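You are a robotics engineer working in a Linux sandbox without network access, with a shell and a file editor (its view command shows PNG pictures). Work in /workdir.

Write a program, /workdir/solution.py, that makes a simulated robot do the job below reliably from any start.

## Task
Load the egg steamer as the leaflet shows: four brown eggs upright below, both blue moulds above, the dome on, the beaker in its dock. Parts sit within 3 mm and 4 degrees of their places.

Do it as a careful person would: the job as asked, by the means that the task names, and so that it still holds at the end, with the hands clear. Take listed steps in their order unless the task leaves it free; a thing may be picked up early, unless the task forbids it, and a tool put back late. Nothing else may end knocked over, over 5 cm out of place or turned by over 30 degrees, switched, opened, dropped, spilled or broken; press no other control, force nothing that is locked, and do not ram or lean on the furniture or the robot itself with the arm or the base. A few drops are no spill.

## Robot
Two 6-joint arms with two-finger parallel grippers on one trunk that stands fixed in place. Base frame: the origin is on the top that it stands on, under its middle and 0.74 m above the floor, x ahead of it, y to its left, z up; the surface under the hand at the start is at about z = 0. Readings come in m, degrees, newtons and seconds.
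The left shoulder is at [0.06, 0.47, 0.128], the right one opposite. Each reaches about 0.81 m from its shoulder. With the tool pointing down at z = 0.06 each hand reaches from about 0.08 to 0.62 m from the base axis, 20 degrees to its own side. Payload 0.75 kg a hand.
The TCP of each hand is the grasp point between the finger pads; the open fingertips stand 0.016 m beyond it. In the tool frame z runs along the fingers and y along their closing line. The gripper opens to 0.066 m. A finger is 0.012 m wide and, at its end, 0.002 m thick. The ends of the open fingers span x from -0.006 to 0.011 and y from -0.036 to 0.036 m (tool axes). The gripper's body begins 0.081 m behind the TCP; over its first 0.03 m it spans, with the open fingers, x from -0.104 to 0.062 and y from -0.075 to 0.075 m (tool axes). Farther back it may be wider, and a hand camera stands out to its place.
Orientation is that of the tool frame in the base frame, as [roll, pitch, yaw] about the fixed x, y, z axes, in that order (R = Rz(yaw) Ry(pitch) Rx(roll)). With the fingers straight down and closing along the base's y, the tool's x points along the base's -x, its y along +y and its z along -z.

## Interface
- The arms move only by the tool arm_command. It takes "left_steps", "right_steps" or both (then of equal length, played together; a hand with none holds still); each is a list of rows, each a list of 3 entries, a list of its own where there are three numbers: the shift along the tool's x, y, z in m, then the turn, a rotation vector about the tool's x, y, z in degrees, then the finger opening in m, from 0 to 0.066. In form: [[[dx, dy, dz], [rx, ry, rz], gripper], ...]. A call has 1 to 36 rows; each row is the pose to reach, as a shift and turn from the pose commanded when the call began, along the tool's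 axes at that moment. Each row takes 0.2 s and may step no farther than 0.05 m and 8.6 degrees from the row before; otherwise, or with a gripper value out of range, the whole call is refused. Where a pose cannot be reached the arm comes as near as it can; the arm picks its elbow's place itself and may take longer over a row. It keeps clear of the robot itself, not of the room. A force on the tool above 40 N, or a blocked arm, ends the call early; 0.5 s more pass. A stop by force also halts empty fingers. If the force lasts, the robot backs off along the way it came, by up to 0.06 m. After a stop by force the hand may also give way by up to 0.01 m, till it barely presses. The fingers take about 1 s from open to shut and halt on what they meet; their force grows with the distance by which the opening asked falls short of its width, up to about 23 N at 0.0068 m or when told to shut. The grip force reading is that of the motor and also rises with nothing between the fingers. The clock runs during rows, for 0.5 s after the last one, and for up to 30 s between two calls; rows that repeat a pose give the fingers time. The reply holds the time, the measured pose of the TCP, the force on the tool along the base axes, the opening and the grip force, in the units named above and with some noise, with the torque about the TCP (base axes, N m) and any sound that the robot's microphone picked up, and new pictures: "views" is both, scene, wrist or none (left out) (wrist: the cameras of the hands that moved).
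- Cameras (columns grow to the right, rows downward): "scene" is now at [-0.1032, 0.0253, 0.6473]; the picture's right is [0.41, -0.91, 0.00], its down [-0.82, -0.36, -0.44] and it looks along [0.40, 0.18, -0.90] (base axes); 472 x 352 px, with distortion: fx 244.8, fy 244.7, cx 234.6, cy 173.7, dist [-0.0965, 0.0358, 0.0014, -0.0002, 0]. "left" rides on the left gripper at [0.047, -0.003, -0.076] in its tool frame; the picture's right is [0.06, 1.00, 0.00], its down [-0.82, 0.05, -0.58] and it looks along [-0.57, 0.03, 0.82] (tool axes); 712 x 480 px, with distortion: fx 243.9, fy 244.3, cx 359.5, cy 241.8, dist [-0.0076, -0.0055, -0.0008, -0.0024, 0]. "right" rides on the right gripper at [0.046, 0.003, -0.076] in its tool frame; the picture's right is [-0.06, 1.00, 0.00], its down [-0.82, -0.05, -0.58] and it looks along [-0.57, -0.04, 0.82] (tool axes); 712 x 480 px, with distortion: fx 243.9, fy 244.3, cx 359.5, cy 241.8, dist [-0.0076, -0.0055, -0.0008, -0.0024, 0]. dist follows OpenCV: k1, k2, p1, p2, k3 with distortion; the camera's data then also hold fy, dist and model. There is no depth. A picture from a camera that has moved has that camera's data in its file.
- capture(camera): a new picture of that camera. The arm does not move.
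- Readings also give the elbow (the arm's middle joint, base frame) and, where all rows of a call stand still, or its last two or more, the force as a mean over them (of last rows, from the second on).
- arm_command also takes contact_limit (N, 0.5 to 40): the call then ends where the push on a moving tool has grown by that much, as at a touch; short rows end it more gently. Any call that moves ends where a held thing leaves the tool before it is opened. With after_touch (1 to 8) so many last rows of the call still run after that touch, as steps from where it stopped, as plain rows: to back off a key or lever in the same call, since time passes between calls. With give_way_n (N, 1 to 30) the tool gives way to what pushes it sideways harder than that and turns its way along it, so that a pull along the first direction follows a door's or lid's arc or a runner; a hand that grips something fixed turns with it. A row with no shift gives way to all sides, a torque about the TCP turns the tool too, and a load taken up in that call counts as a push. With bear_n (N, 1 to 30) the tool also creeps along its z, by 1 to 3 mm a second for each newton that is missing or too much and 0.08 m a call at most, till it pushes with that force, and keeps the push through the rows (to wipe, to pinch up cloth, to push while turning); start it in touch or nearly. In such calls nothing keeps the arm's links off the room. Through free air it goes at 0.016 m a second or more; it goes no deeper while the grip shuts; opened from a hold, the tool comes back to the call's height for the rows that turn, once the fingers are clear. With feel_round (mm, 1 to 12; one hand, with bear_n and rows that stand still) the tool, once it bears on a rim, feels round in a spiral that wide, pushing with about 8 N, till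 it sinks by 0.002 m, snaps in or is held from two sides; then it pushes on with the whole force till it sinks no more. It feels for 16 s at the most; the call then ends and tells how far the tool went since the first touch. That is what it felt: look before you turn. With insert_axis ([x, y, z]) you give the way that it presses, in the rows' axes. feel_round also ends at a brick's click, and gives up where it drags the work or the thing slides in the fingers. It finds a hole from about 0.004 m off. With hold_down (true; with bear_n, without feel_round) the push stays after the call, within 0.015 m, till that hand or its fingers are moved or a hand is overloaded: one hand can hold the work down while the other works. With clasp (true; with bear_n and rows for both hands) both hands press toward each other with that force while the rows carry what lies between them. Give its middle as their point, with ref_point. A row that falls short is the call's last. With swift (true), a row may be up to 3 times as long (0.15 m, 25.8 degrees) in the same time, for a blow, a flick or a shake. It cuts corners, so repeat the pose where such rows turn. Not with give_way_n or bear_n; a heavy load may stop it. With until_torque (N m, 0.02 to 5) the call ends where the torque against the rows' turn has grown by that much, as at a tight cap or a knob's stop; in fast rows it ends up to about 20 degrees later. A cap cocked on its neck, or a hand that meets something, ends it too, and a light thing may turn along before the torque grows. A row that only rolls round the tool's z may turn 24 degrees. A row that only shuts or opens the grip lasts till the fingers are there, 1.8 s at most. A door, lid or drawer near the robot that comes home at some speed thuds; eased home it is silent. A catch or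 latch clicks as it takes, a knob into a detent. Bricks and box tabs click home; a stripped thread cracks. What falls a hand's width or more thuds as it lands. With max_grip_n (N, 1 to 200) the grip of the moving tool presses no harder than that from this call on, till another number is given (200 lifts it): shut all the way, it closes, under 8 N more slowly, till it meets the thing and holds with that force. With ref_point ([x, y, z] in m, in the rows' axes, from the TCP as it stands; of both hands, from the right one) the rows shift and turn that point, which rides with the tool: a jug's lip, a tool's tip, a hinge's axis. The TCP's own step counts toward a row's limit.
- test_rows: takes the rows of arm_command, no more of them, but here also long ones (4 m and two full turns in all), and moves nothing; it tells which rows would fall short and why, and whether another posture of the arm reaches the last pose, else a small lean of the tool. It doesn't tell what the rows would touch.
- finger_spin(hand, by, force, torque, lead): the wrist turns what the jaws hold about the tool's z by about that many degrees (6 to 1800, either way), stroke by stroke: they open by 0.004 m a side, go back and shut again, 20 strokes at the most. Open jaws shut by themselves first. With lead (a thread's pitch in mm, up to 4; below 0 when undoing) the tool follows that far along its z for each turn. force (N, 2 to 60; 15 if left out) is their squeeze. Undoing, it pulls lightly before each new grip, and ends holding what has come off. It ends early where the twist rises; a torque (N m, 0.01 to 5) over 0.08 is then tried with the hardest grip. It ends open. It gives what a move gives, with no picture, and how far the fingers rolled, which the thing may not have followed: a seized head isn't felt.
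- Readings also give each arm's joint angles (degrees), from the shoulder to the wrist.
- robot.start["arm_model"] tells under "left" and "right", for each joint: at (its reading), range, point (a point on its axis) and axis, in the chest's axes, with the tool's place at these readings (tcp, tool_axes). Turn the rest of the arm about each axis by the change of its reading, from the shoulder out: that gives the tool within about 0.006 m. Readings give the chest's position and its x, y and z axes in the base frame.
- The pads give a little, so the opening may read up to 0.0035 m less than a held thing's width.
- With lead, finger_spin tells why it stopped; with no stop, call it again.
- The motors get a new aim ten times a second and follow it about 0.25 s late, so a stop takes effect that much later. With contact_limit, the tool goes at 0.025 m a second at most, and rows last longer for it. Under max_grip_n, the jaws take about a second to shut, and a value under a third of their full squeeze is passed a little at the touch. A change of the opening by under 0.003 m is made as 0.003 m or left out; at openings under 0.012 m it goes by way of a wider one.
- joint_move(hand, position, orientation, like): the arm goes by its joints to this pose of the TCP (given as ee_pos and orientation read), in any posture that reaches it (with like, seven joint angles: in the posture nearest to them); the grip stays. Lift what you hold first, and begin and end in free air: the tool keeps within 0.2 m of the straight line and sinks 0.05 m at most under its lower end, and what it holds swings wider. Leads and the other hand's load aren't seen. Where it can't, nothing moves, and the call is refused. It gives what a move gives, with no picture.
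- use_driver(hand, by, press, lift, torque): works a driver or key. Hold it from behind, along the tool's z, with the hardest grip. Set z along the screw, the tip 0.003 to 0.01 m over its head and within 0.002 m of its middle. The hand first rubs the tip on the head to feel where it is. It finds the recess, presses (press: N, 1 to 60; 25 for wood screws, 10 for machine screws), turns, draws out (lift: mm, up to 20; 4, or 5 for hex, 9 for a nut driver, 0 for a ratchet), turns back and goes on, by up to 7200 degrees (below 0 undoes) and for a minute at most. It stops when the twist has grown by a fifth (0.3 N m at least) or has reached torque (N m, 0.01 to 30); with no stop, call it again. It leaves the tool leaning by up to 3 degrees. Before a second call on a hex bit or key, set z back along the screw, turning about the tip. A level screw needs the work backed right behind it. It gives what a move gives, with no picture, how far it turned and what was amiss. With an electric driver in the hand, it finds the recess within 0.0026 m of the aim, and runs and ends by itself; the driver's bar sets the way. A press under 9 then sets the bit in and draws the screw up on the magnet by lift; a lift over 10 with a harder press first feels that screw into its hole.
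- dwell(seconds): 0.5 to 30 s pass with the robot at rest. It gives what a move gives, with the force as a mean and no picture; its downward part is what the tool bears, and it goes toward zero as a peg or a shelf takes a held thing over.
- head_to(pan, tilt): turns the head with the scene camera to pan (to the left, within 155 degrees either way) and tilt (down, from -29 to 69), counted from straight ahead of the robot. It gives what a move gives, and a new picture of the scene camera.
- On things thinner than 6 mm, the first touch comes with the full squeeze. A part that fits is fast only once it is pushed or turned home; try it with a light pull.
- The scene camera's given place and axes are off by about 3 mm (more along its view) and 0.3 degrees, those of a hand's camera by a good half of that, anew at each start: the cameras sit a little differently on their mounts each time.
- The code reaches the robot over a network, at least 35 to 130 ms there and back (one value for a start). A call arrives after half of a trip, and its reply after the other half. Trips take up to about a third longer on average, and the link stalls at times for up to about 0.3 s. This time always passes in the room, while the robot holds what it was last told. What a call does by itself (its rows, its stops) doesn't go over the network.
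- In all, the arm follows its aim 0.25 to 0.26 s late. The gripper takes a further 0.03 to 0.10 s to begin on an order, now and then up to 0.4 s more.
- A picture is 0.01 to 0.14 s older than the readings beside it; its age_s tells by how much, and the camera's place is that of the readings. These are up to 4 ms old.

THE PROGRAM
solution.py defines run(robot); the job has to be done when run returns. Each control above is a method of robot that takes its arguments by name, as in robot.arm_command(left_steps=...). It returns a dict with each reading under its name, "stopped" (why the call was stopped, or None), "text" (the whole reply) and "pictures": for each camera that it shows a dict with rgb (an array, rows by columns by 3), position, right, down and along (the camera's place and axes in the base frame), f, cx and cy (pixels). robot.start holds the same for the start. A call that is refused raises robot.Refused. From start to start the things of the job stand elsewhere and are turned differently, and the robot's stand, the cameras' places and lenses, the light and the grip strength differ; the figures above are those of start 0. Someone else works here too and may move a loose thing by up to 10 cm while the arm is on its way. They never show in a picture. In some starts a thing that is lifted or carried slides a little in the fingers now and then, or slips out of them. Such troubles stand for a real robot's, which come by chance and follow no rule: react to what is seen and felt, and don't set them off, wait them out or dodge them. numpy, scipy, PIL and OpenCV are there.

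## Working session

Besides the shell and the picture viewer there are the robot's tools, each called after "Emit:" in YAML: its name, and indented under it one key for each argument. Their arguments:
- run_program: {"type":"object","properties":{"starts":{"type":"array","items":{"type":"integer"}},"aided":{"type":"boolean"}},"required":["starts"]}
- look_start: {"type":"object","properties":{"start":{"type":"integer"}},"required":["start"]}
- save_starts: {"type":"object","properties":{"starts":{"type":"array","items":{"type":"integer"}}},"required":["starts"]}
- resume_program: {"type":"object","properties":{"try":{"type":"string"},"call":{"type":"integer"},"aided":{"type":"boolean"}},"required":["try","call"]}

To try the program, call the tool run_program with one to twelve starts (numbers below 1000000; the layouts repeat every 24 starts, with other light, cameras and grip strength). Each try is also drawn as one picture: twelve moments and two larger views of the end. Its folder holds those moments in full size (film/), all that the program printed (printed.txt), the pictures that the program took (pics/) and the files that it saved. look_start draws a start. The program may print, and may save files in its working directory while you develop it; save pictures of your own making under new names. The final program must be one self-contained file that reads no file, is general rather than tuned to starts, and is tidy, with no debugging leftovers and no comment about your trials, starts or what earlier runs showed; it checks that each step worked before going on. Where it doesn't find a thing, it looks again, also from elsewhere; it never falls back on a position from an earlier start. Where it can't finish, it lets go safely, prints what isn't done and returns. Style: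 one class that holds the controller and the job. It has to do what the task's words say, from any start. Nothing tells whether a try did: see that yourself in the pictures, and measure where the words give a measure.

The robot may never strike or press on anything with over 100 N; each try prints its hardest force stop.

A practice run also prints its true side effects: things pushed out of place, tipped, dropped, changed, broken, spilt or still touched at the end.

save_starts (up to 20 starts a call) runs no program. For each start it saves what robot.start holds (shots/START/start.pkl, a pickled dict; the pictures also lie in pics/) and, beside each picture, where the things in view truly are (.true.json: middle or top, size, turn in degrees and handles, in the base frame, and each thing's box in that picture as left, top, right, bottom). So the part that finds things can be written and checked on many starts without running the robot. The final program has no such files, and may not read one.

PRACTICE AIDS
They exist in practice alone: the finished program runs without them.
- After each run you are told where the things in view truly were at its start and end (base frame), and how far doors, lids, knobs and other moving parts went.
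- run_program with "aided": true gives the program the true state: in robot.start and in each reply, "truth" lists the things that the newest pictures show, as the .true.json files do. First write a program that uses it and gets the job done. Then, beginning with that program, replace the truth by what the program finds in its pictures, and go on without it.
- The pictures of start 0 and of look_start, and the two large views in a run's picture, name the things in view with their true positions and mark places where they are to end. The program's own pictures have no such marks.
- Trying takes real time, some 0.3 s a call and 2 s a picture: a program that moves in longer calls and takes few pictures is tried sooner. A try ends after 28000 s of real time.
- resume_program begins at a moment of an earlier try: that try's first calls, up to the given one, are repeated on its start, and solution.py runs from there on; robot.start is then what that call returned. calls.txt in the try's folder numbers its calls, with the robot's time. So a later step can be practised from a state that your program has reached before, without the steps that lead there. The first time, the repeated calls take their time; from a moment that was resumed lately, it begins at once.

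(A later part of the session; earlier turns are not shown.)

```bash
cd /workdir && cat dev/src/p5_job.py
```

```text
    # ------------------------------------------------------------------------ choosing

    def grasps(self, kind):
        """Tool poses in a part's frame from which it can be held, by pitch and by yaw."""
        hold = GRIPS[kind]
        if kind == "pan":
            walls = [frame(about(Z, side * np.pi / 2) @ (0, (PAN[1 - side % 2] * MM - hold.width / 2), hold.point[Z]))
                     @ pointing(side * np.pi / 2 + flip) for side in range(4) for flip in (0, np.pi)]
            return np.array([walls]) @ frame((0, 0, -hold.depth))
        yaws = np.arange(0, 360, 15) * DEG
        return frame(hold.point) @ pointing(yaws, hold.pitches[:, None]) @ frame((0, 0, -hold.depth))

    def host_of(self, task):
        for thing in self.of_kind(task.host):
            return thing
        raise RuntimeError(f"the {task.host} isn't found")

    def goals(self, task):
        """Where a step's part may be let go: over which empty seat, how far above it, and that pose."""
        taken = [thing.seat for thing in self.of_kind(task.kind)]
        return [Record(seat=index, drop=drop, pose=raised(self.host_of(task).pose @ seat, drop))
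                for index, seat in enumerate(task.seats) if index not in taken for drop in task.drops]

    def best_grasp(self, arm, thing, start, goals):
        """The effort of the easiest way for this hand to take a thing from a pose to one of the goals, and its grasp."""
        hold, grasps = GRIPS[thing.kind], self.grasps(thing.kind)
        picks = start @ grasps
        total = self.effort(arm, picks, hold.width + hold.slack, [thing]) + np.where(abs(picks[..., Z, Y]) < 0.25, 0, np.inf)
        if np.isfinite(total).any():
            turns = spin(np.array([0, np.pi] if thing.model.period else [0]))[:, None, None]
            placing = np.min([self.effort(arm, goal.pose @ turns @ grasps, hold.release, [thing]) + DROP_EFFORT * goal.drop
                              for goal in goals], (0, 1))
            total += (placing if thing.model.period else placing.min(1, keepdims=True)) + 2.5 * hold.pitches[:, None] ** 2
        best = np.unravel_index(total.argmin(), total.shape)
        return Record(effort=total[best] + (not arm.calibrated), grasp=grasps[best], arm=arm, thing=thing)

    def direct_way(self, task, thing, start):
        return easiest(self.best_grasp(arm, thing, start, self.goals(task)) for arm in self.arms)

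    def relay_spots(self, task, thing, arm):
        """The few spots within this arm's reach from which a thing is most easily taken on to its seat."""
        spots = [spot for spot in self.bare_spots(thing) if length(spot[:3, 3] - arm.links.shoulder) < REACH + 0.03]
        spots.sort(key=lambda spot: max(length(spot[:3, 3] - other.links.shoulder) for other in self.arms))
        ways = [Record(effort=self.direct_way(task, thing, spot).effort, pose=spot, drop=0.0) for spot in spots[:6]]
        return sorted((way for way in ways if np.isfinite(way.effort)), key=lambda way: way.effort)

    def choose(self, task):
        """Which part to take next, with which hand and how: straight to its seat, or to a spot from which that can be done."""
        loose = [thing for thing in self.of_kind(task.kind) if thing.seat is None]
        if not loose:
            raise RuntimeError(f"no {task.kind} is found")
        ways = [self.direct_way(task, thing, thing.pose) for thing in loose]
        if easiest(ways).effort > RELAY_EFFORT:
            for thing, arm in itertools.product(loose, self.arms):
                if np.isfinite(self.best_grasp(arm, thing, thing.pose, [Record(pose=thing.pose, drop=0.0)]).effort):
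                    for spot in self.relay_spots(task, thing, arm)[:3]:
                        ways.append(self.best_grasp(arm, thing, thing.pose, [spot]))
                        ways[-1].effort += spot.effort + RELAY_EFFORT / 2
        if np.isinf(easiest(ways).effort):
            raise RuntimeError(f"there is no way to bring the {task.kind} to its place")
        return easiest(ways)

    def best_placing(self, arm, pose):
        """The easiest way to bring the held thing to a pose: its turn about the upright, and the tool's pose."""
        thing = arm.held
        turns = spin(np.array([0, np.pi]) if thing.model.period else np.arange(0, 360, 7.5) * DEG)
        tools = pose @ turns @ inverse(thing.pose)
        efforts = self.effort(arm, tools, GRIPS[thing.kind].release)
        return Record(effort=efforts.min(), turn=turns[efforts.argmin()], tool=tools[efforts.argmin()])

    def vantage(self, arm, thing, near):
        """A pose about the one given from which the hand's camera sees the thing well, if there is one."""
        view = self.blank_view(arm)
        steps = (-0.16, -0.1, -0.05, 0, 0.05, 0.1, 0.16)
        shifts = grid(steps, steps, (0.03, 0.06, 0.1))
        shifts = shifts[np.argsort(length(shifts))]
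        poses = frame(shifts) @ near
        able = self.reachable(arm, poses)
        able[able] = self.clearance(arm, poses[able], arm.opening, cargo=True) > 0.015
        others = [other for other in self.things if other is not thing and not other.lost
                  and (other is arm.held or length(self.place_of(other)[:2, 3] - thing.pose[:2, 3]) < 0.15)]
        best = -np.inf, None
        for pose, shift in list(zip(poses[able], shifts[able]))[:70]:
            blockers = [(inverse(pose @ other.pose if other is arm.held else other.pose) @ thing.pose, other.model.blocks)
                        for other in others]
            relative = inverse(pose @ arm.mount) @ thing.pose
            points, ways, _ = visible_edges(view, thing.model, relative, blockers)
            if len(points) >= 30:
                slopes = edge_normals(view, relative, points, ways)[2] * np.repeat([MM, DEG], 3)
                off_centre = 1 - unit(moved(relative, points).mean(0))[Z]
                score = np.linalg.slogdet(slopes.T @ slopes + np.eye(6))[1] - 12 * length(shift) - 16 * off_centre
                best = max(best, (score, pose), key=lambda entry: entry[0])
        return best[1]

    def blank_view(self, arm):
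        """What a hand's camera would have in sight, for choosing where to look from."""
        view = view_of(self.robot.start["pictures"][arm.name])
        mask_bodies(view, [moved(inverse(arm.mount), points) for points in hand_bodies(arm.opening or arm.gap)[:2]], 12)
        return view

    # ------------------------------------------------------------------------ taking and putting

    def inspect(self, arm, thing, near):
        """Go where the hand's camera sees a thing well, and measure it; failing such a place, use the scene camera."""
        vantage = self.vantage(arm, thing, near)
        if vantage is None:
            seen = self.measure(self.look(), thing)
        else:
            self.travel(arm, vantage)
            seen = self.study(arm, thing, *filter(None, [arm.held]))[0]
        if seen is False:
            self.lose(thing)
            raise RuntimeError(f"the {thing.kind} isn't where it was")

    def calibrate(self, arm):
        """See a large thing near by from three sides, which tells the errors of the arm's readings."""
        marks = [thing for thing in self.things if thing.kind in ("base", "holder") and not thing.lost]
        if marks:
            mark = min(marks, key=lambda thing: length(thing.pose[:3, 3] - arm.links.shoulder) - 0.15 * (thing.kind == "base"))
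            for yaw, pitch in ((0, 0), (-70, -15), (50, -15)):
                offset = mark.pose[:3, 3] - arm.links.shoulder
                top = max(other.pose[Z, 3] + other.model.height for other in [mark] + self.riders(mark))
                spot = mark.pose[:3, 3] - unit(offset * [1, 1, 0]) * max(length(offset) - 0.45, 0) + (0, 0, max(top, 0.06) + 0.01)
                self.inspect(arm, mark, frame(spot) @ pointing(np.arctan2(offset[Y], offset[X]) + yaw * DEG, pitch * DEG))
        arm.calibrated = True

    def holds(self, arm, thing):
        width = GRIPS[thing.kind].width
        return arm.opening == 0 and abs(arm.gap - width) < max(1.6 * MM, 0.2 * width)

    def take(self, arm, thing, grasp):
        hold = GRIPS[thing.kind]
        arm.opening, arm.squeeze = min(hold.width + hold.slack, WIDE_OPEN), 200
        self.inspect(arm, thing, raised(thing.pose @ grasp, 0.015))
        self.travel(arm, within_reach(arm.links, raised(thing.pose @ grasp, 0.04)[None])[0])
        if self.study(arm, thing) == [False]:
            self.lose(thing)
            raise RuntimeError(f"the {thing.kind} was moved")
        self.settle(arm, thing.pose @ grasp, 1.2 * MM)
        self.set_fingers(arm, 0, hold.force)
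        if not self.holds(arm, thing):
            raise RuntimeError(f"the fingers shut to {arm.gap:.4f} m on the {thing.kind}")
        pose = inverse(self.tool_pose(arm)) @ thing.pose
        pose[Y, 3] -= (pose @ grasp)[Y, 3]
        thing.holder, thing.seat, thing.doubtful, arm.held = arm, None, False, thing
        self.assume(thing, pose, seen_from(pose, np.diag(np.r_[0.8 * MM, 1.3 * MM, 0.7 * MM, 2 * DEG, 2 * DEG, 1.5 * DEG] ** 2)))
        self.rise(arm, 0.03)
        self.check_hold(arm)

    def check_hold(self, arm, host=None):
        """See how the held thing sits in the fingers, and that its host is still in place."""
        thing = arm.held
        self.doubt[thing.slot, thing.slot] += seen_from(thing.pose, spread(0.3, 0.8))
        *there, held = self.study(arm, *filter(None, [host, thing]))
        if held is False or not self.holds(arm, thing):
            thing.doubtful = True
            raise RuntimeError(f"the {thing.kind} isn't in the fingers as it was")
        if there == [False]:
            self.inspect(arm, host, self.tool_pose(arm))
            raise RuntimeError(f"the {host.kind} was hard to see")

    def let_go(self, arm, drop=0.0):
        thing = arm.held
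        self.set_fingers(arm, max(GRIPS[thing.kind].release, LEAST_OPEN))
        pose = raised(self.place_of(thing), -drop)
        thing.holder = arm.held = None
        self.assume(thing, pose, seen_from(frame((0, 0, -thing.model.height / 2)), spread(1.5, 2)))
        self.rise(arm, 0.045)
        arm.opening = WIDE_OPEN

    def misfit(self, thing, seat):
        """How far a thing is from sitting at this pose: sideways, in height, and in tilt and turn."""
        pose = inverse(seat) @ self.place_of(thing)
        shift = moved(pose, np.array([(0, 0, thing.model.height / 2)]))[0] - (0, 0, thing.model.height / 2)
        turn = wrapped(heading(pose), thing.model.period) if thing.model.period else 0.0
        return np.array([length(shift[:2]), abs(shift[Z]), lean(pose), abs(turn)])

    def insert(self, arm, task, goal, placing):
        """Lower the held part into its seat. If it catches on the rim, lift it and try again a little aside."""
        thing, host, press = arm.held, self.host_of(task), GRIPS[task.kind].press

        def tool_at(height):
            seat = host.pose @ task.seats[goal.seat] @ placing.turn
            if not thing.model.period:
                seat = seat @ spin(heading(inverse(seat) @ placing.tool @ thing.pose))
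            return raised(seat @ inverse(thing.pose), height)

        self.inspect(arm, host, tool_at(task.entry))
        self.travel(arm, tool_at(task.entry + 0.015))
        for aside in ASIDE:
            self.check_hold(arm, host)
            shift = frame(host.pose[:3, :2] @ aside)
            self.settle(arm, shift @ tool_at(task.entry + 3 * MM), 1.0 * MM, thing.pose)
            short = self.touch_down(arm, shift @ tool_at(goal.drop - press))
            self.check_hold(arm, host)
            misfit = self.misfit(thing, raised(host.pose @ task.seats[goal.seat], goal.drop and goal.drop - press))
            if short < press + 3 * MM and (misfit < GRIPS[thing.kind].limits).all():
                return
            self.glide(arm, tool_at(task.entry + 0.012))
        thing.doubtful = True
        raise RuntimeError(f"the {thing.kind} doesn't go in")

    def put_in(self, arm, task, goal, placing):
        """A part that is off its seat after all is taken again, unless that has been done twice for a slight misfit."""
        thing, host = arm.held, self.host_of(task)
        self.insert(arm, task, goal, placing)
        self.let_go(arm, goal.drop)
        self.inspect(arm, thing, self.tool_pose(arm) @ frame((0, 0, 0.03)))
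        if (self.misfit(thing, host.pose @ task.seats[goal.seat]) > GRIPS[thing.kind].limits * (1 + 0.5 * thing.misfits)).any():
            thing.misfits += 1
            raise RuntimeError(f"the {thing.kind} doesn't sit well")
        thing.seat = goal.seat

    def set_down(self, arm, spots):
        """Stand the held thing on the table, at the first of the spots that will do."""
        thing = arm.held
        placings = (self.best_placing(arm, spot) for spot in spots)
        placing = next((placing for placing in placings if placing.effort < RELAY_EFFORT), None)
        if placing is None:
            raise RuntimeError(f"there is no room to set the {thing.kind} down")
        self.travel(arm, raised(placing.tool, 0.025))
        spot = placing.tool @ thing.pose
        self.study(arm, thing)
        self.settle(arm, raised(spot @ inverse(thing.pose), 0.02 if thing.doubtful else 0.005), 1.5 * MM)
        self.touch_down(arm, raised(spot @ inverse(thing.pose), -0.02 if thing.doubtful else -GRIPS[thing.kind].press))
        self.let_go(arm)
        self.assume(thing, spot, spread(4, 5, 0.1, 0.1))

    def spots_near(self, arm):
        return sorted(self.bare_spots(arm.held), key=lambda spot: length(spot[:3, 3] - self.tool_pose(arm)[:3, 3]))

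    def deliver(self, arm, task):
        """Put the held part in, or else where it can be taken better."""
        thing = arm.held
        goal, placing = min(((goal, self.best_placing(arm, goal.pose)) for goal in self.goals(task)),
                            key=lambda option: option[1].effort + DROP_EFFORT * option[0].drop)
        if thing.doubtful:
            self.set_down(arm, self.spots_near(arm))
        elif np.isfinite(placing.effort):
            self.put_in(arm, task, goal, placing)
        else:
            self.set_down(arm, [spot.pose for spot in self.relay_spots(task, thing, arm)] + self.spots_near(arm))

    # ------------------------------------------------------------------------ the job

    def steps_left(self):
        return [task for task in STEPS
                if sum(thing.kind == task.kind and thing.seat is not None for thing in self.things) < len(task.seats)]

    def work_on(self, task):
        """Bring one part of a step nearer to its seat."""
        self.look_round()
        if not any(arm.held for arm in self.arms):
            way = self.choose(task)
            for arm in self.arms:
                if arm is not way.arm:
                    self.park(arm)
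            if not way.arm.calibrated:
                self.calibrate(way.arm)
                way = self.choose(task)
            self.take(way.arm, way.thing, way.grasp)
        self.deliver(next(arm for arm in self.arms if arm.held), task)

    def back_off(self):
        """After a trouble: note what has left the fingers, open empty hands, and lift low hands clear."""
        for arm in self.arms:
            thing = arm.held
            if thing and not self.holds(arm, thing):
                thing.pose, thing.lost = self.place_of(thing), True
                thing.holder = arm.held = None
            if not arm.held and arm.opening == 0:
                self.set_fingers(arm, arm.gap + 0.014)
            if self.clearance(arm, self.tool_pose(arm)[None], arm.gap, cargo=True)[0] < 0.02:
                self.rise(arm, 0.045)

    def attempt(self, action, *arguments):
        try:
            action(*arguments)
            return True
        except (RuntimeError, self.robot.Refused) as trouble:
            print(f"Trouble: {trouble}")
            return False

    def clear_view(self):
        for arm in reversed(self.arms):
            if self.tool_pose(arm)[Z, 3] < arm.rest[Z, 3] - 0.01:
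                self.rise(arm, arm.rest[Z, 3] - self.tool_pose(arm)[Z, 3])
            self.park(arm)

    def finish(self, arm):
        if arm.held:
            self.set_down(arm, self.spots_near(arm))
        self.park(arm)

    def run(self):
        self.attempt(self.clear_view)
        tries, seated = 0, 0
        while self.steps_left() and tries < TRIES:
            if not self.attempt(self.work_on, self.steps_left()[0]):
                self.attempt(self.back_off)
            count = sum(thing.seat is not None for thing in self.things)
            tries, seated = 0 if count > seated else tries + 1, max(count, seated)
        for arm in self.arms:
            self.attempt(self.finish, arm)
        left = [task.kind for task in self.steps_left()]
        print(f"Not done: {', '.join(left)}." if left else "The steamer is loaded.")


def run(robot):
    SteamerLoader(robot).run()
```

```bash
cd /workdir && cat dev/src/p3_vision.py
```

```text
# ---------------------------------------------------------------------------- vision

EDGE_WAYS = 8
NUDGE = 1e-5
NUDGES = pose_of(np.vstack([np.zeros(6), NUDGE * np.eye(6)]))


def camera_as_read(picture):
    axes = np.array([picture["right"], picture["down"], picture["along"]]).T
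    return frame(picture["position"], Rotation.from_matrix(axes).as_matrix())


def view_of(picture):
    """A picture's lens and pixels. The maps made from it are added when they are first needed."""
    smooth = cv2.GaussianBlur(picture["rgb"].astype(np.float32), (0, 0), 0.6)
    grain = float(np.median(length(smooth[::4, 1::4] - smooth[::4, :-1:4][:, :smooth[:, 1::4].shape[1]])))
    return Record(focal=np.array([picture["f"], picture["fy"]]), centre=np.array([picture["cx"], picture["cy"]]),
                  distortion=picture["dist"], smooth=smooth, faintest=max(1.6, 1.5 * grain),
                  masked=np.zeros(smooth.shape[:2], np.uint8), edge_map=None, colour_maps=None)


def project(view, points):
    """Pixels of points given in the camera's frame."""
    flat = points[..., :2] / np.maximum(points[..., 2:], 0.004)
    k1, k2, p1, p2, k3 = view.distortion
    bent = flat * np.minimum(1, 1.8 / (length(flat)[..., None] + 1e-9))
    x, y = bent[..., X], bent[..., Y]
    r2 = x * x + y * y
    gain = 1 + r2 * (k1 + r2 * (k2 + r2 * k3))
    skew = np.stack([2 * p1 * x * y + p2 * (r2 + 2 * x * x), p1 * (r2 + 2 * y * y) + 2 * p2 * x * y], -1)
    return (flat * gain[..., None] + skew) * view.focal + view.centre


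def cells(view, pixels):
    rows, columns = view.masked.shape
    return (np.clip(pixels[..., 1] + 0.5, 0, rows - 1).astype(int),
            np.clip(pixels[..., 0] + 0.5, 0, columns - 1).astype(int))


def in_sight(view, pixels):
    inside = ((pixels > 3) & (pixels < np.array(view.masked.shape[::-1]) - 4)).all(-1)
    return inside & (view.masked[cells(view, pixels)] == 0)


def mask_bodies(view, bodies, border):
    """Leave out of the view what these convex bodies (points in the camera's frame) cover."""
    for points in bodies:
        if (points[:, Z] > 0.01).any():
            hull = cv2.convexHull(np.clip(project(view, points), -5000, 5000).astype(np.int32))
            cv2.fillConvexPoly(view.masked, hull, 1)
            cv2.polylines(view.masked, [hull], True, 1, 2 * border)


def silhouette(points, eye):
    """Evenly spaced points round a convex body as the eye sees it, and the way the outline runs at each."""
    sight = unit(points.mean(0) - eye)
    across = unit(np.cross(sight, (0.6, 0.8, 0.01)))
    rays = points - eye
    flat = rays @ np.c_[across, np.cross(across, sight)] / np.maximum(rays @ sight, 0.004)[:, None]
    hull = cv2.convexHull(flat.astype(np.float32), returnPoints=False)[:, 0]
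    corners, flat = points[np.r_[hull, hull[0]]], flat[np.r_[hull, hull[0]]]
    run = np.r_[0, np.cumsum(length(np.diff(flat, axis=0)))] * length(points.mean(0) - eye)
    marks = np.linspace(0, run[-1], max(40, int(run[-1] / (4 * MM))), endpoint=False)
    behind, here, ahead = (np.stack([np.interp((marks + step) % run[-1], run, axis) for axis in corners.T], -1)
                           for step in (-1.5 * MM, 0, 1.5 * MM))
    return here, unit(ahead - behind)


def unblocked(points, eye, blockers):
    """Blockers are (pose of this thing in their frame, their solids)."""
    free = np.ones(len(points), bool)
    for into, solids in blockers:
        free &= ~hidden_by(solids, moved(into, points), moved(into, eye[None])[0], 0.8 * MM)
    return free


def visible_edges(view, model, pose, blockers):
    """Points on the edges that show of a thing at this pose in the camera's frame, their ways and tints."""
    eye = inverse(pose)[:3, 3]
    drawing = model.near if length(eye) / view.focal[0] < 1.7 * MM else model.far
    rims = drawing.rims
    facing = (unit(eye - rims[:, :3]) * rims[:, 3:6]).sum(1)
    rims = rims[(facing >= rims[:, 9]) & (facing <= rims[:, 10]) & (eye[Z] > rims[:, Z])]
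    rims = rims[~hidden_by(model.solids, rims[:, :3], eye, -0.5 * MM)]
    rows = [np.c_[rims[:, :3], np.cross((0, 0, 1), rims[:, 3:6]), rims[:, 6:9]]]
    for points, tint in drawing.bodies:
        points, ways = silhouette(points, eye)
        rows.append(np.c_[points, ways, np.tile(tint, (len(points), 1))])
    rows = np.vstack(rows)
    rows = rows[in_sight(view, project(view, moved(pose, rows[:, :3])))]
    rows = rows[unblocked(rows[:, :3], eye, blockers)]
    return rows[:, :3], rows[:, 3:6], rows[:, 6:]


def edge_normals(view, pose, points, ways):
    """Pixels of edge points, their outward normals, and how a twist of the thing moves them along these."""
    pixels = project(view, moved(pose @ NUDGES, points))
    along = unit(project(view, moved(pose, points + NUDGE * ways)) - pixels[0])
    normals = np.c_[-along[:, 1], along[:, 0]]
    return pixels[0], normals, ((pixels[1:] - pixels[0]) * normals).sum(-1).T / NUDGE


def edge_offsets(view, pixels, normals, tints, reach):
    """How far along each normal a fitting edge lies, in pixels, and whether there is one."""
    steps = np.arange(-reach - 1, reach + 1.01, 0.5)
    line = pixels[:, None] + steps[:, None] * normals[:, None]
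    along = np.c_[-normals[:, 1], normals[:, 0]][:, None]
    lanes = [cv2.remap(view.smooth, (line + side * along).astype(np.float32), None, cv2.INTER_CUBIC,
                       borderMode=cv2.BORDER_REPLICATE) for side in (-1.5, 0, 1.5)]
    mean = sum(lanes) / 3
    change = mean[:, 2:] - mean[:, :-2]
    strength = length(change)
    slant = length(lanes[2] - lanes[0])[:, 1:-1] / 3
    fitting = ((change * tints[:, None]).sum(-1) >= -0.1 * strength) & (strength > view.faintest) & (slant < 0.45 * strength)
    before, here, after = strength[:, :-2], strength[:, 1:-1], strength[:, 2:]
    score = ((here >= after) & (here > before) & fitting[:, 1:-1]) * np.sqrt(here) * np.exp(-(steps[2:-2] / reach) ** 2)
    best = np.arange(len(pixels)), score.argmax(1)
    peak = 0.25 * (before[best] - after[best]) / np.minimum(before[best] + after[best] - 2 * here[best], -1e-6)
    return steps[2:-2][best[1]] + np.clip(peak, -0.5, 0.5), score[best] > 0


def fit_edges(view, model, pose, guess, doubt, blockers, reaches=(3, 2, 1.5, 1.5)):
    """Draw a thing's pose in the camera's frame onto the picture's edges, held near the guess by its doubt.

    The picture's evidence comes back as: slopes @ (twist from the fitted pose) = pulls, with unit noise.
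    """
    stiffness = np.linalg.inv(doubt)
    for reach in reaches:
        points, ways, tints = visible_edges(view, model, pose, blockers)
        if len(points) < 12:
            return None
        pixels, normals, slopes = edge_normals(view, pose, points, ways)
        offsets, found = edge_offsets(view, pixels, normals, tints, reach)
        astray = twist_of(inverse(guess) @ pose)
        trust = found * min(1, 30 / len(points)) / 0.25 ** 2
        step = np.zeros(6)
        for tolerance in np.array([0.8, 0.5, 0.3, 0.25]) * reach:
            weights = trust / (1 + ((offsets - slopes @ step) / tolerance) ** 2)
            step = np.linalg.solve(slopes.T * weights @ slopes + stiffness,
                                   slopes.T * weights @ offsets - stiffness @ astray)
        pose = pose @ pose_of(step)
    misses = offsets - slopes @ step
    evidence = np.linalg.qr(np.sqrt(weights)[:, None] * np.c_[slopes, misses], mode="r")[:6]
    astray += step
    return Record(pose=pose, slopes=evidence[:, :6], pulls=evidence[:, 6], count=len(points),
                  match=float(np.mean(found * np.exp(-(misses / 0.7) ** 2))), strain=astray @ stiffness @ astray)


def fit_bias(view, model, pose):
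    """Blur and small faults of a shape bias a fit by a share of a pixel, which matters most for its depth."""
    middle = frame((0, 0, model.height / 2))
    sight = inverse(pose @ middle)[:3, 3]
    blur = np.hypot(0.3 * length(sight) / view.focal[0], 0.2 * MM)
    bias = spread(blur / MM, np.hypot(blur / model.radius / DEG, 0.1))
    bias[:3, :3] += np.outer(sight, sight) * (1.6 * blur / model.radius) ** 2
    bias[3:5, 3:5] *= 3
    return seen_from(inverse(middle), bias)


def edge_map(view):
    """For each of a few ways that an edge can run, every pixel's distance from the nearest such edge."""
    if view.edge_map is None:
        soft = cv2.GaussianBlur(view.smooth, (0, 0), 0.8)
        slopes = np.stack([cv2.Sobel(soft, -1, 1, 0), cv2.Sobel(soft, -1, 0, 1)])
        strongest = (slopes ** 2).sum(0).argmax(-1)
        dx, dy = np.take_along_axis(slopes, strongest[None, ..., None], -1)[..., 0]
        edges = cv2.Canny((4 * dx).astype(np.int16), (4 * dy).astype(np.int16), 18 * view.faintest, 32 * view.faintest,
                          L2gradient=True) > 0
        rows, columns = np.nonzero(edges & (view.masked == 0))
        ways = np.arctan2(dy[rows, columns], dx[rows, columns])
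        view.edge_map = np.empty((EDGE_WAYS, *edges.shape), np.float32)
        for index in range(EDGE_WAYS):
            alike = abs(wrapped(ways - index * np.pi / EDGE_WAYS, np.pi)) < 20 * DEG
            blank = np.ones(edges.shape, np.uint8)
            blank[rows[alike], columns[alike]] = 0
            view.edge_map[index] = cv2.distanceTransform(blank, cv2.DIST_L2, 3)
    return view.edge_map


def likely_poses(view, model, guess, doubt, blockers, count=4):
    """A few poses within the doubt about the guess at which the thing's edges lie near the picture's."""
    points, ways, _ = visible_edges(view, model, guess, blockers)
    if len(points) < 12:
        return []
    random = np.random.default_rng(0)
    chosen = random.permutation(len(points))[:110]
    points = points[chosen]
    normals = edge_normals(view, guess, points, ways[chosen])[1]
    layers = np.round(np.arctan2(normals[:, 1], normals[:, 0]) / np.pi * EDGE_WAYS).astype(int) % EDGE_WAYS
    root = np.linalg.cholesky(doubt).T

    def rate(draws, tolerance):
        pixels = project(view, moved(guess @ pose_of(draws @ root), points))
        near = 1 / (1 + (edge_map(view)[(layers, *cells(view, pixels))] / tolerance) ** 2)
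        return np.where(in_sight(view, pixels), near, 0.3).mean(-1) - 0.003 * (draws ** 2).sum(-1), pixels

    def distinct_best(scores, pixels, number, apart):
        best = []
        while len(best) < number and scores.max() > -1:
            best.append(scores.argmax())
            scores = np.where(length(pixels[:, ::10] - pixels[best[-1], ::10]).mean(-1) < apart, -1, scores)
        return best

    draws = 1.2 * random.standard_normal((2000, 6))
    scores, pixels = rate(draws, 3.0)
    sway = max(length(pixels - pixels.mean(0)).mean(), 2.0)
    draws = draws[distinct_best(scores, pixels, 10, 3.0)]
    for size, tolerance in zip(np.geomspace(0.5, min(0.2, 1.5 / sway), 5), (3.0, 2.5, 2.0, 1.5, 1.2)):
        trials = draws[:, None] + size * np.vstack([np.zeros(6), random.standard_normal((49, 6))])
        scores = rate(trials.reshape(-1, 6), tolerance)[0].reshape(len(draws), -1)
        draws = trials[np.arange(len(draws)), scores.argmax(1)]
    return list(guess @ pose_of(draws[distinct_best(*rate(draws, 1.2), count, 1.5)] @ root))


def best_fit(view, model, guess, doubt, blockers, wide):
    """The best fit from the guess itself and, in a wide search, from other likely poses."""
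    starts = [guess] + (likely_poses(view, model, guess, doubt, blockers) if wide else [])
    fits = [fit_edges(view, model, start, guess, doubt, blockers) for start in starts]
    fits = [fit for fit in fits if fit]
    most = max((fit.count for fit in fits), default=0)
    return max(fits, key=lambda fit: fit.match * (fit.count / most) ** 0.3 - 0.003 * fit.strain, default=None)


def colour_maps(view, camera):
    """How well each pixel goes with each named colour. The table's own colour is the measure."""
    if view.colour_maps is None:
        logs = np.log(view.smooth + 8)
        tones = np.stack([logs[..., 0] - logs[..., 1], logs[..., 2] - logs[..., 1], logs[..., 1]], -1)
        pixels = project(view, moved(inverse(camera), grid(np.arange(0.03, 0.52, 0.01), np.arange(-0.3, 0.7, 0.01), [0])))
        table = tones[cells(view, pixels[in_sight(view, pixels)])]
        if len(table) < 20:
            table = tones[::8, ::8].reshape(-1, 3)
        table = table[table[:, 1] - table[:, 0] >= np.median(table[:, 1] - table[:, 0])]
        tones -= np.median(table[table[:, 2] >= np.percentile(table[:, 2], 30)], 0)
        likeness = {name: 1 / (1 + (((tones - np.float32(mean)) / np.float32(width)) ** 2).sum(-1) / 8) ** 3
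                    for name, (mean, width) in COLOURS.items()}
        view.colour_maps = {name: 1.2 * like / (like + (name != "table") * likeness["table"] + 0.2) for name, like in likeness.items()}
    return view.colour_maps


def colour_scores(view, camera, model, poses):
    """How well the colours go with the thing at each of these poses in the base frame; 1 at best."""
    maps = colour_maps(view, camera)
    total = 0
    for colour, points, weight in model.patches:
        pixels = project(view, moved(inverse(camera) @ poses, points))
        total = total + weight * np.where(in_sight(view, pixels), maps[colour][cells(view, pixels)], 0.2).mean(-1)
    return total / sum(weight for _, _, weight in model.patches if weight > 0)


def colour_candidates(view, camera, model, spots, count):
    """Upright poses at a few of these spots (n x 3) where the colours suggest the thing, each in all quarter turns."""
    colour, points, _ = model.patches[0]
    pixels = project(view, moved(inverse(camera) @ frame(spots), points[::2]))
    promise = (colour_maps(view, camera)[colour][cells(view, pixels)] * in_sight(view, pixels)).mean(-1)
    spots = spots[promise > 0.5 * promise.max()]
    turns = np.arange(0, model.period, 12 * DEG) if model.period else [0.0]
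    quarters = np.arange(0, model.period - DEG, np.pi / 2) if model.period else [0.0]
    candidates = []
    if len(spots):
        scores = np.stack([colour_scores(view, camera, model, frame(spots, about(Z, turn))) for turn in turns], -1)
        while len(candidates) < count * len(quarters) and scores.max() > 0.1:
            spot, turn = np.unravel_index(scores.argmax(), scores.shape)
            candidates += [frame(spots[spot], about(Z, turns[turn] + quarter)) for quarter in quarters]
            scores[length(spots - spots[spot]) < max(0.025, 0.4 * model.radius)] = 0
    return candidates
```

```bash
cd /workdir && cat dev/src/p2_shapes.py
```

```text
# ---------------------------------------------------------------------------- shapes

# How the colour changes when an edge is crossed from the inside to the outside.
DARK, LIGHT, WARM, BLUE, ANY = (1, 1, 1), (-1, -1, -1), (-1, 0, 1), (1, 0, -1), (0, 0, 0)
# Which part of a rim makes an edge: the range of the cosine between its outward way and the camera.
ALL_ROUND, FAR_SIDE, NEAR_SIDE = (-1, 1), (-1, -0.03), (0.12, 1)
SOLID = 1000

# Colours against the table's, as logarithms of red/green, blue/green and green: mean and deviation.
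COLOURS = {
    "table": ((0.0, 0.0, -0.1), (0.03, 0.035, 0.2)),
    "cream": ((0.13, -0.2, -0.1), (0.04, 0.07, 0.3)),
    "paper": ((0.115, -0.1, 0.0), (0.03, 0.03, 0.25)),
    "steel": ((0.13, -0.08, -0.7), (0.035, 0.035, 0.6)),
    "grey": ((0.02, -0.025, -0.82), (0.03, 0.03, 0.24)),
    "teal": ((-0.045, -0.015, -0.62), (0.03, 0.03, 0.18)),
    "black": ((0.06, -0.03, -1.6), (0.1, 0.1, 0.35)),
    "shell": ((0.47, -0.54, -0.38), (0.08, 0.08, 0.3)),
    "wood": ((0.31, -0.44, -0.19), (0.05, 0.06, 0.25)),
    "yolk": ((0.15, -0.57, 0.15), (0.09, 0.18, 0.16)),
    "amber": ((0.45, -1.05, -0.6), (0.18, 0.42, 0.5)),
}


def outline(half_x, half_y, corner, z, at=(0, 0), step=5.0):
    """Points round a level rounded rectangle, and the outward way at each."""
    points, outward = [], []
    corners = np.array([(1, 1), (-1, 1), (-1, -1), (1, -1), (1, 1)]) * (half_x - corner, half_y - corner)
    for side, (first, second) in enumerate(zip(corners, corners[1:])):
        count = max(6, round(corner * np.pi / 2 / step))
        straight = round(length(second - first) / step)
        angles = (side + np.r_[(np.arange(count) + 0.5) / count, np.ones(straight)]) * np.pi / 2
        share = np.r_[np.zeros(count), (np.arange(straight) + 0.5) / max(straight, 1)]
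        outward.append(np.c_[np.cos(angles), np.sin(angles), 0 * angles])
        points.append(np.c_[first + share[:, None] * (second - first) + at, 0 * angles + z] + corner * outward[-1])
    return np.vstack(points) * MM, np.vstack(outward)


def disc(radius):
    return radius, radius, radius


def rim(size, z, tint, facing=ALL_ROUND, at=(0, 0)):
    """Rows of point, outward way, tint and facing range for an edge that lies level in the part."""
    points, outward = outline(*size, z, at)
    return np.c_[points, outward, np.tile(tint + facing, (len(points), 1))]


def body(levels, tint):
    """A convex body through these (size, z) levels, of which the silhouette is seen."""
    return np.vstack([outline(*size, z, step=1.5)[0] for size, z in levels]), tint


def solid(size, bottom, top, wall=SOLID, at=(0, 0)):
    """An upright rounded block, or a tube if it has a wall."""
    return np.array([*at, *size, bottom, top, wall]) * MM


def patch(colour, points, weight=1.0):
    """Points that show a colour or, with a weight below zero, don't."""
    return colour, np.array(points, float) * MM, weight


def ring(size, z, at=(0, 0)):
    return outline(*size, z, at, step=20)[0] / MM


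def edges(rims=(), bodies=()):
    return Record(rims=np.vstack([np.zeros((0, 11)), *rims]), bodies=bodies)


def shape(near, far=None, solids=(), glass=(), patches=(), period=0.0, mass=0.05):
    """Near and far are the edges that show from close by and from afar.

    Solids hide what lies behind them and glass doesn't. A period of 0 marks a round thing.
    """
    blocks = np.array([*solids, *glass])
    return Record(near=near, far=far or near, solids=blocks[:len(solids)], blocks=blocks,
                  patches=patches, period=period * DEG, mass=mass, height=blocks[:, 6].max(),
                  radius=(length(blocks[:, :2]) + length(blocks[:, 2:4] - blocks[:, 4:5]) + blocks[:, 4]).max(),
                  skin=np.vstack([outline(*block[2:5] / MM, z / MM, block[:2] / MM, step=15)[0]
                                  for block in blocks for z in block[5:7]]))


BASE_OUTSIDE, RECESS, WELL = (79, 73, 33), (72.85, 66.85, 27), (64.7, 58.7, 18.7)
TRAY, TIER_INSIDE = (71, 65, 25.2), (68.05, 62.05, 22.3)
PAN, PAN_INSIDE, DOME = (62.5, 56.5, 16.7), (59.9, 53.9, 14.1), (67, 61, 21)
DOCK = (103.6, 0)
RACK_HOLES = list(itertools.product((-34, 34), (-30, 30)))
HOLDER_HOLES = list(itertools.product((-34, 34), (-34, 34)))
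TIER_RINGS = [(-36, 0), (36, 0)]
EGG_LEVELS = [(disc(21.65 * np.sqrt(1 - up ** 2) * (1 + 0.07 * up + 0.025 * up ** 2)), 28 + 28 * up)
              for up in np.sin(np.linspace(-1.52, 1.52, 40))]
BEAKER_LEVELS = [(disc(15), 0), (disc(18.1), 60)]
DOME_KNOB = [(disc(14), 51.7), (disc(14), 63.5), (disc(11), 67)]
HOLDER = (61, 61, 14)
LEAFLET_SLOPE = 0.506


def leaflet_points(across, heights):
    return np.array([(LEAFLET_SLOPE * z, y, z) for y, z in grid(across, heights)])


SHAPES = {
    "base": shape(
        edges([rim(BASE_OUTSIDE, 60.6, ANY, FAR_SIDE), rim(BASE_OUTSIDE, 60.6, LIGHT, NEAR_SIDE), rim(RECESS, 60.6, DARK),
               rim(RECESS, 51, LIGHT, FAR_SIDE), rim(WELL, 50.4, DARK, (-1, 0)), rim(WELL, 50.4, ANY, (0, 1)),
               rim(WELL, 28.1, LIGHT, (-1, -0.15)), rim(disc(45.2), 28.3, ANY),
               rim(disc(20.85), 27.7, ANY, at=DOCK), rim(disc(16.95), 27.7, DARK, at=DOCK)]),
        edges([rim(BASE_OUTSIDE, 60.6, LIGHT, NEAR_SIDE), rim(disc(45.2), 28.3, BLUE), rim(disc(15), 27.7, DARK, at=DOCK),
               rim(disc(20.9), 0, WARM, NEAR_SIDE, DOCK)], [body([(BASE_OUTSIDE, 0), (BASE_OUTSIDE, 60.6)], ANY)]),
        solids=[solid(BASE_OUTSIDE, 50.4, 60.6, 6), solid(BASE_OUTSIDE, 28, 50.4, 14.3), solid(BASE_OUTSIDE, 0, 28),
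                solid(disc(21), 0, 27.7, 4, DOCK)],
        patches=[patch("cream", ring((76, 70, 30), 61)), patch("cream", ring((62, 56, 18), 51)),
                 patch("paper", ring(disc(25), 29.3), 0.4), patch("cream", ring(disc(15), 22, DOCK), 1.5),
                 patch("cream", ring((150, 100, 50), 15, (10, 0)), -0.5)],
        period=360),
    "pan": shape(
        edges([rim(PAN, 19, ANY), rim(PAN_INSIDE, 18.85, ANY), rim(PAN_INSIDE, 4.1, ANY, (-1, -0.2))]),
        edges([], [body([(PAN, 0), (PAN, 19)], ANY)]),
        solids=[solid(PAN, 3, 19, 2.7), solid(PAN, 0, 3)],
        patches=[patch("steel", ring((52, 46, 10), 12)), patch("steel", ring(disc(25), 12), 0.5),
                 patch("steel", ring((76, 70, 25), 10), -1)],
        period=180, mass=0.1),
    "rack": shape(
        edges([rim(TRAY, 3.8, ANY, (-1, 0)), rim(TRAY, 0.2, ANY, (0, 1))]
              + [rim(disc(19), z, tint, side, at) for at in RACK_HOLES
                 for z, tint, side in ((3.8, ANY, (0, 1)), (4.1, DARK, (-1, -0.25)), (0.4, ANY, (-1, 0)))]),
        edges([rim(TRAY, 2, ANY)] + [rim(disc(18.3), 2, ANY, at=at) for at in RACK_HOLES]),
        solids=[solid(TRAY, -0.3, 0), solid(disc(6), 4, 36), solid(disc(8), 36, 50)],
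        glass=[solid(TRAY, 0, 4)],
        patches=[patch("grey", ring((64, 58, 20), 3)), patch("grey", ring((30, 3, 3), 3), 0.4),
                 patch("grey", np.vstack([ring(disc(7), 2, at)[::4] for at in RACK_HOLES]), -1),
                 patch("grey", ring((82, 76, 32), 0), -0.5)],
        period=180),
    "tier": shape(
        edges([rim(TRAY, 63, DARK, FAR_SIDE), rim(TIER_INSIDE, 63, DARK, (-1, -0.15)), rim(TIER_INSIDE, 56.5, LIGHT, (-1, -0.3))]
              + [rim(disc(20.05), 60.85, DARK, (-1, -0.15), at) for at in TIER_RINGS]
              + [rim(disc(22.45), 60.85, LIGHT, (0.15, 1), at) for at in TIER_RINGS]
              + [rim(disc(22.45), 56.4, DARK, (0.4, 1), at) for at in TIER_RINGS]
              + [rim((25.25, 1.85, 1.85), 55.8, DARK, (-1, -0.1), (0, y)) for y in (-48, -40, -32, 32, 40, 48)]),
        edges([rim(disc(20), 58, ANY, at=at) for at in TIER_RINGS], [body([(TRAY, 0), (TRAY, 63)], DARK)]),
        solids=[solid(TRAY, 53, 55.8), solid(TRAY, 55.8, 63, 2.9), solid(disc(6.5), 55.8, 89)],
        glass=[solid(TRAY, 0, 53, 3)],
        patches=[patch("grey", ring((62, 56, 18), 62)), patch("grey", ring((34, 26, 10), 60)),
                 patch("grey", ring((84, 78, 34), 62), -0.7)],
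        period=180, mass=0.12),
    "dome": shape(
        edges([rim((64, 58, 18), 0, ANY, (-1, -0.2))], [body([(DOME, 0), (DOME, 43)], ANY), body(DOME_KNOB, DARK)]),
        edges([], [body([(DOME, 0), (DOME, 42)], ANY), body(DOME_KNOB, DARK)]),
        solids=[solid(disc(7), 45, 51), solid(disc(14), 51, 67)],
        glass=[solid(DOME, 0, 45)],
        patches=[patch("teal", ring((56, 50, 15), 25)), patch("black", ring(disc(6), 60), 0.7),
                 patch("teal", ring((88, 82, 32), 25), -0.5)],
        period=180, mass=0.09),
    "egg": shape(
        edges([], [body(EGG_LEVELS, WARM)]),
        solids=[solid(disc(14.5), 0, 8), solid(disc(19), 8, 16), solid(disc(21.7), 16, 46), solid(disc(17), 46, 56)],
        patches=[patch("shell", np.vstack([ring(disc(13), 28)[::2], ring(disc(5), 38)[::6], ring(disc(5), 18)[::6]])),
                 patch("shell", ring(disc(32), 28), -0.6)],
        mass=0.06),
    "mould": shape(
        edges([rim(disc(21.8), 30, WARM, (0, 1)), rim(disc(21.7), 28.5, WARM, (-1, 0))],
              [body([(disc(18.3), 0), (disc(24.05), 30)], BLUE)]),
        edges([rim(disc(21), 29, WARM), rim(disc(18), 0, DARK, (0.25, 1))]),
        solids=[solid(disc(17), 0, 12), solid(disc(24), 24, 27), solid(disc(24), 27, 30, 2)],
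        glass=[solid(disc(22), 10, 24)],
        patches=[patch("yolk", ring(disc(13), 28)), patch("yolk", ring(disc(30), 28), -0.6)],
        mass=0.04),
    "beaker": shape(
        edges([rim(disc(15), 60, DARK), rim(disc(18.1), 60, LIGHT, (0.2, 1)), rim(disc(12.5), 4, BLUE)], [body(BEAKER_LEVELS, WARM)]),
        edges([rim(disc(13), 60, DARK)], [body(BEAKER_LEVELS, WARM)]),
        solids=[solid(disc(16), 0, 30, 3), solid(disc(18), 30, 60, 3)],
        patches=[patch("amber", np.vstack([ring(disc(9), z)[::3] for z in (15, 35, 55)])),
                 patch("amber", ring(disc(36), 35), -0.5)],
        mass=0.02),
    "holder": shape(
        edges([rim(HOLDER, 19, WARM, FAR_SIDE), rim(HOLDER, 0, WARM, NEAR_SIDE)]
              + [rim(disc(19), 19, DARK, FAR_SIDE, at) for at in HOLDER_HOLES]),
        solids=[solid(HOLDER, 0, 19)],
        patches=[patch("wood", ring((56, 56, 14), 19)), patch("wood", ring((72, 72, 20), 12), -1),
                 patch("wood", np.vstack([grid([0], range(-50, 51, 10), [19]), grid(range(-50, 51, 10), [0], [19])]))],
        period=90),
    "leaflet": shape(
        edges([], [(leaflet_points((-210, 210), (0, 265)) * MM, ANY)]),
        glass=[solid((150, 210, 1), 0, z + 24, at=(150 + LEAFLET_SLOPE * z, 0)) for z in range(0, 265, 24)],
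        patches=[patch("paper", leaflet_points(range(-200, 201, 40), range(10, 260, 40))),
                 patch("paper", leaflet_points((-228, 228), range(10, 260, 20)), -0.5),
                 patch("paper", grid([-15], range(-200, 201, 20), [0]), -0.5)],
        period=360),
}
MAST = np.array([solid(disc(53), 0, 40), solid(disc(42), 40, 85), solid(disc(32), 85, 200, at=(-10, 0)),
                 solid(disc(34), 200, 400, at=(-35, 0)), solid(disc(38), 400, 600, at=(-80, 0)),
                 solid(disc(90), 580, 800, at=(-130, 0))])
TURRET = np.array([solid(disc(104), 0, 25), solid(disc(68), 25, 165), solid((70, 50, 10), 0, 65, at=(-140, 0))])


def block_distances(blocks, points):
    """Signed level distance of points (... x blocks x 3) from the outline of each block."""
    beyond = abs(points[..., :2] - blocks[:, :2]) - blocks[:, 2:4] + blocks[:, 4:5]
    return length(np.maximum(beyond, 0)) + np.minimum(beyond.max(-1), 0) - blocks[:, 4]


def distance_from(blocks, points):
    """Signed distance of points from the nearest of the blocks."""
    points = points[..., None, :]
    level = block_distances(blocks, points)
    level = np.maximum(level, -level - blocks[:, 7])
    upright = np.maximum(blocks[:, 5] - points[..., Z], points[..., Z] - blocks[:, 6])
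    outside = np.hypot(np.maximum(level, 0), np.maximum(upright, 0))
    return (outside + np.minimum(np.maximum(level, upright), 0)).min(-1)


def hidden_by(blocks, points, eye, margin):
    """Whether the blocks, grown by the margin, stand between each of the points and the eye."""
    points = points[:, None]
    sight = eye - points
    climb = np.where(abs(sight[..., Z]) < 1e-6, 1e-6, sight[..., Z])
    ends = np.stack([blocks[:, 5] - points[..., Z], blocks[:, 6] - points[..., Z]]) / climb
    first, last = np.maximum(ends.min(0), 1.5 * MM / length(sight)), np.minimum(ends.max(0), 1)
    nearest = ((blocks[:, :2] - points[..., :2]) * sight[..., :2]).sum(-1) / (length(sight[..., :2]) ** 2 + 1e-12)
    shares = np.stack([first, (first + last) / 2, last, np.clip(nearest, first, last)])
    level = block_distances(blocks, points + shares[..., None] * sight)
    return ((first < last) & (level.min(0) < margin) & (level.max(0) > -blocks[:, 7] - margin)).any(-1)


def hand_bodies(gap):
    """Corner points, in the tool's frame, of the two fingers and of the other bodies of a hand."""
    sections = [(16, -6, 6, 2), (-30, -21, 18, 23), (-46, -29, 28, 26), (-70, -29, 24, 32)]
    finger = np.vstack([grid((back, front), (0, thick), [z]) for z, back, front, thick in sections]) * MM
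    finger[:, Y] += gap / 2
    boxes = [grid((-30, 30), (-75, 75), (-111, -81)), grid((20, 62), (-22, 22), (-115, -72)),
             grid((-104, -20), (-32, 32), (-150, -85)), grid((-36, 36), (-36, 36), (-235, -111))]
    return [finger, finger * [1, -1, 1]] + [box * MM for box in boxes]


def hand_points(gap):
    """Points on the hand's surface, and how much room each should have beyond that of the fingers."""
    left, right, *boxes = hand_bodies(gap)
    shares = np.linspace(0, 1, 6, endpoint=False)[:, None, None]
    fingers = np.vstack([(finger[:-4] + shares * (finger[4:] - finger[:-4])).reshape(-1, 3) for finger in (left, right)])
    rest = np.vstack([grid(*(np.linspace(low, high, 2 + int((high - low) / 0.036)) for low, high in zip(box[0], box[-1])))
                      for box in boxes])
    return np.vstack([fingers, rest]), np.r_[np.zeros(len(fingers)), np.full(len(rest), 6 * MM)]
```

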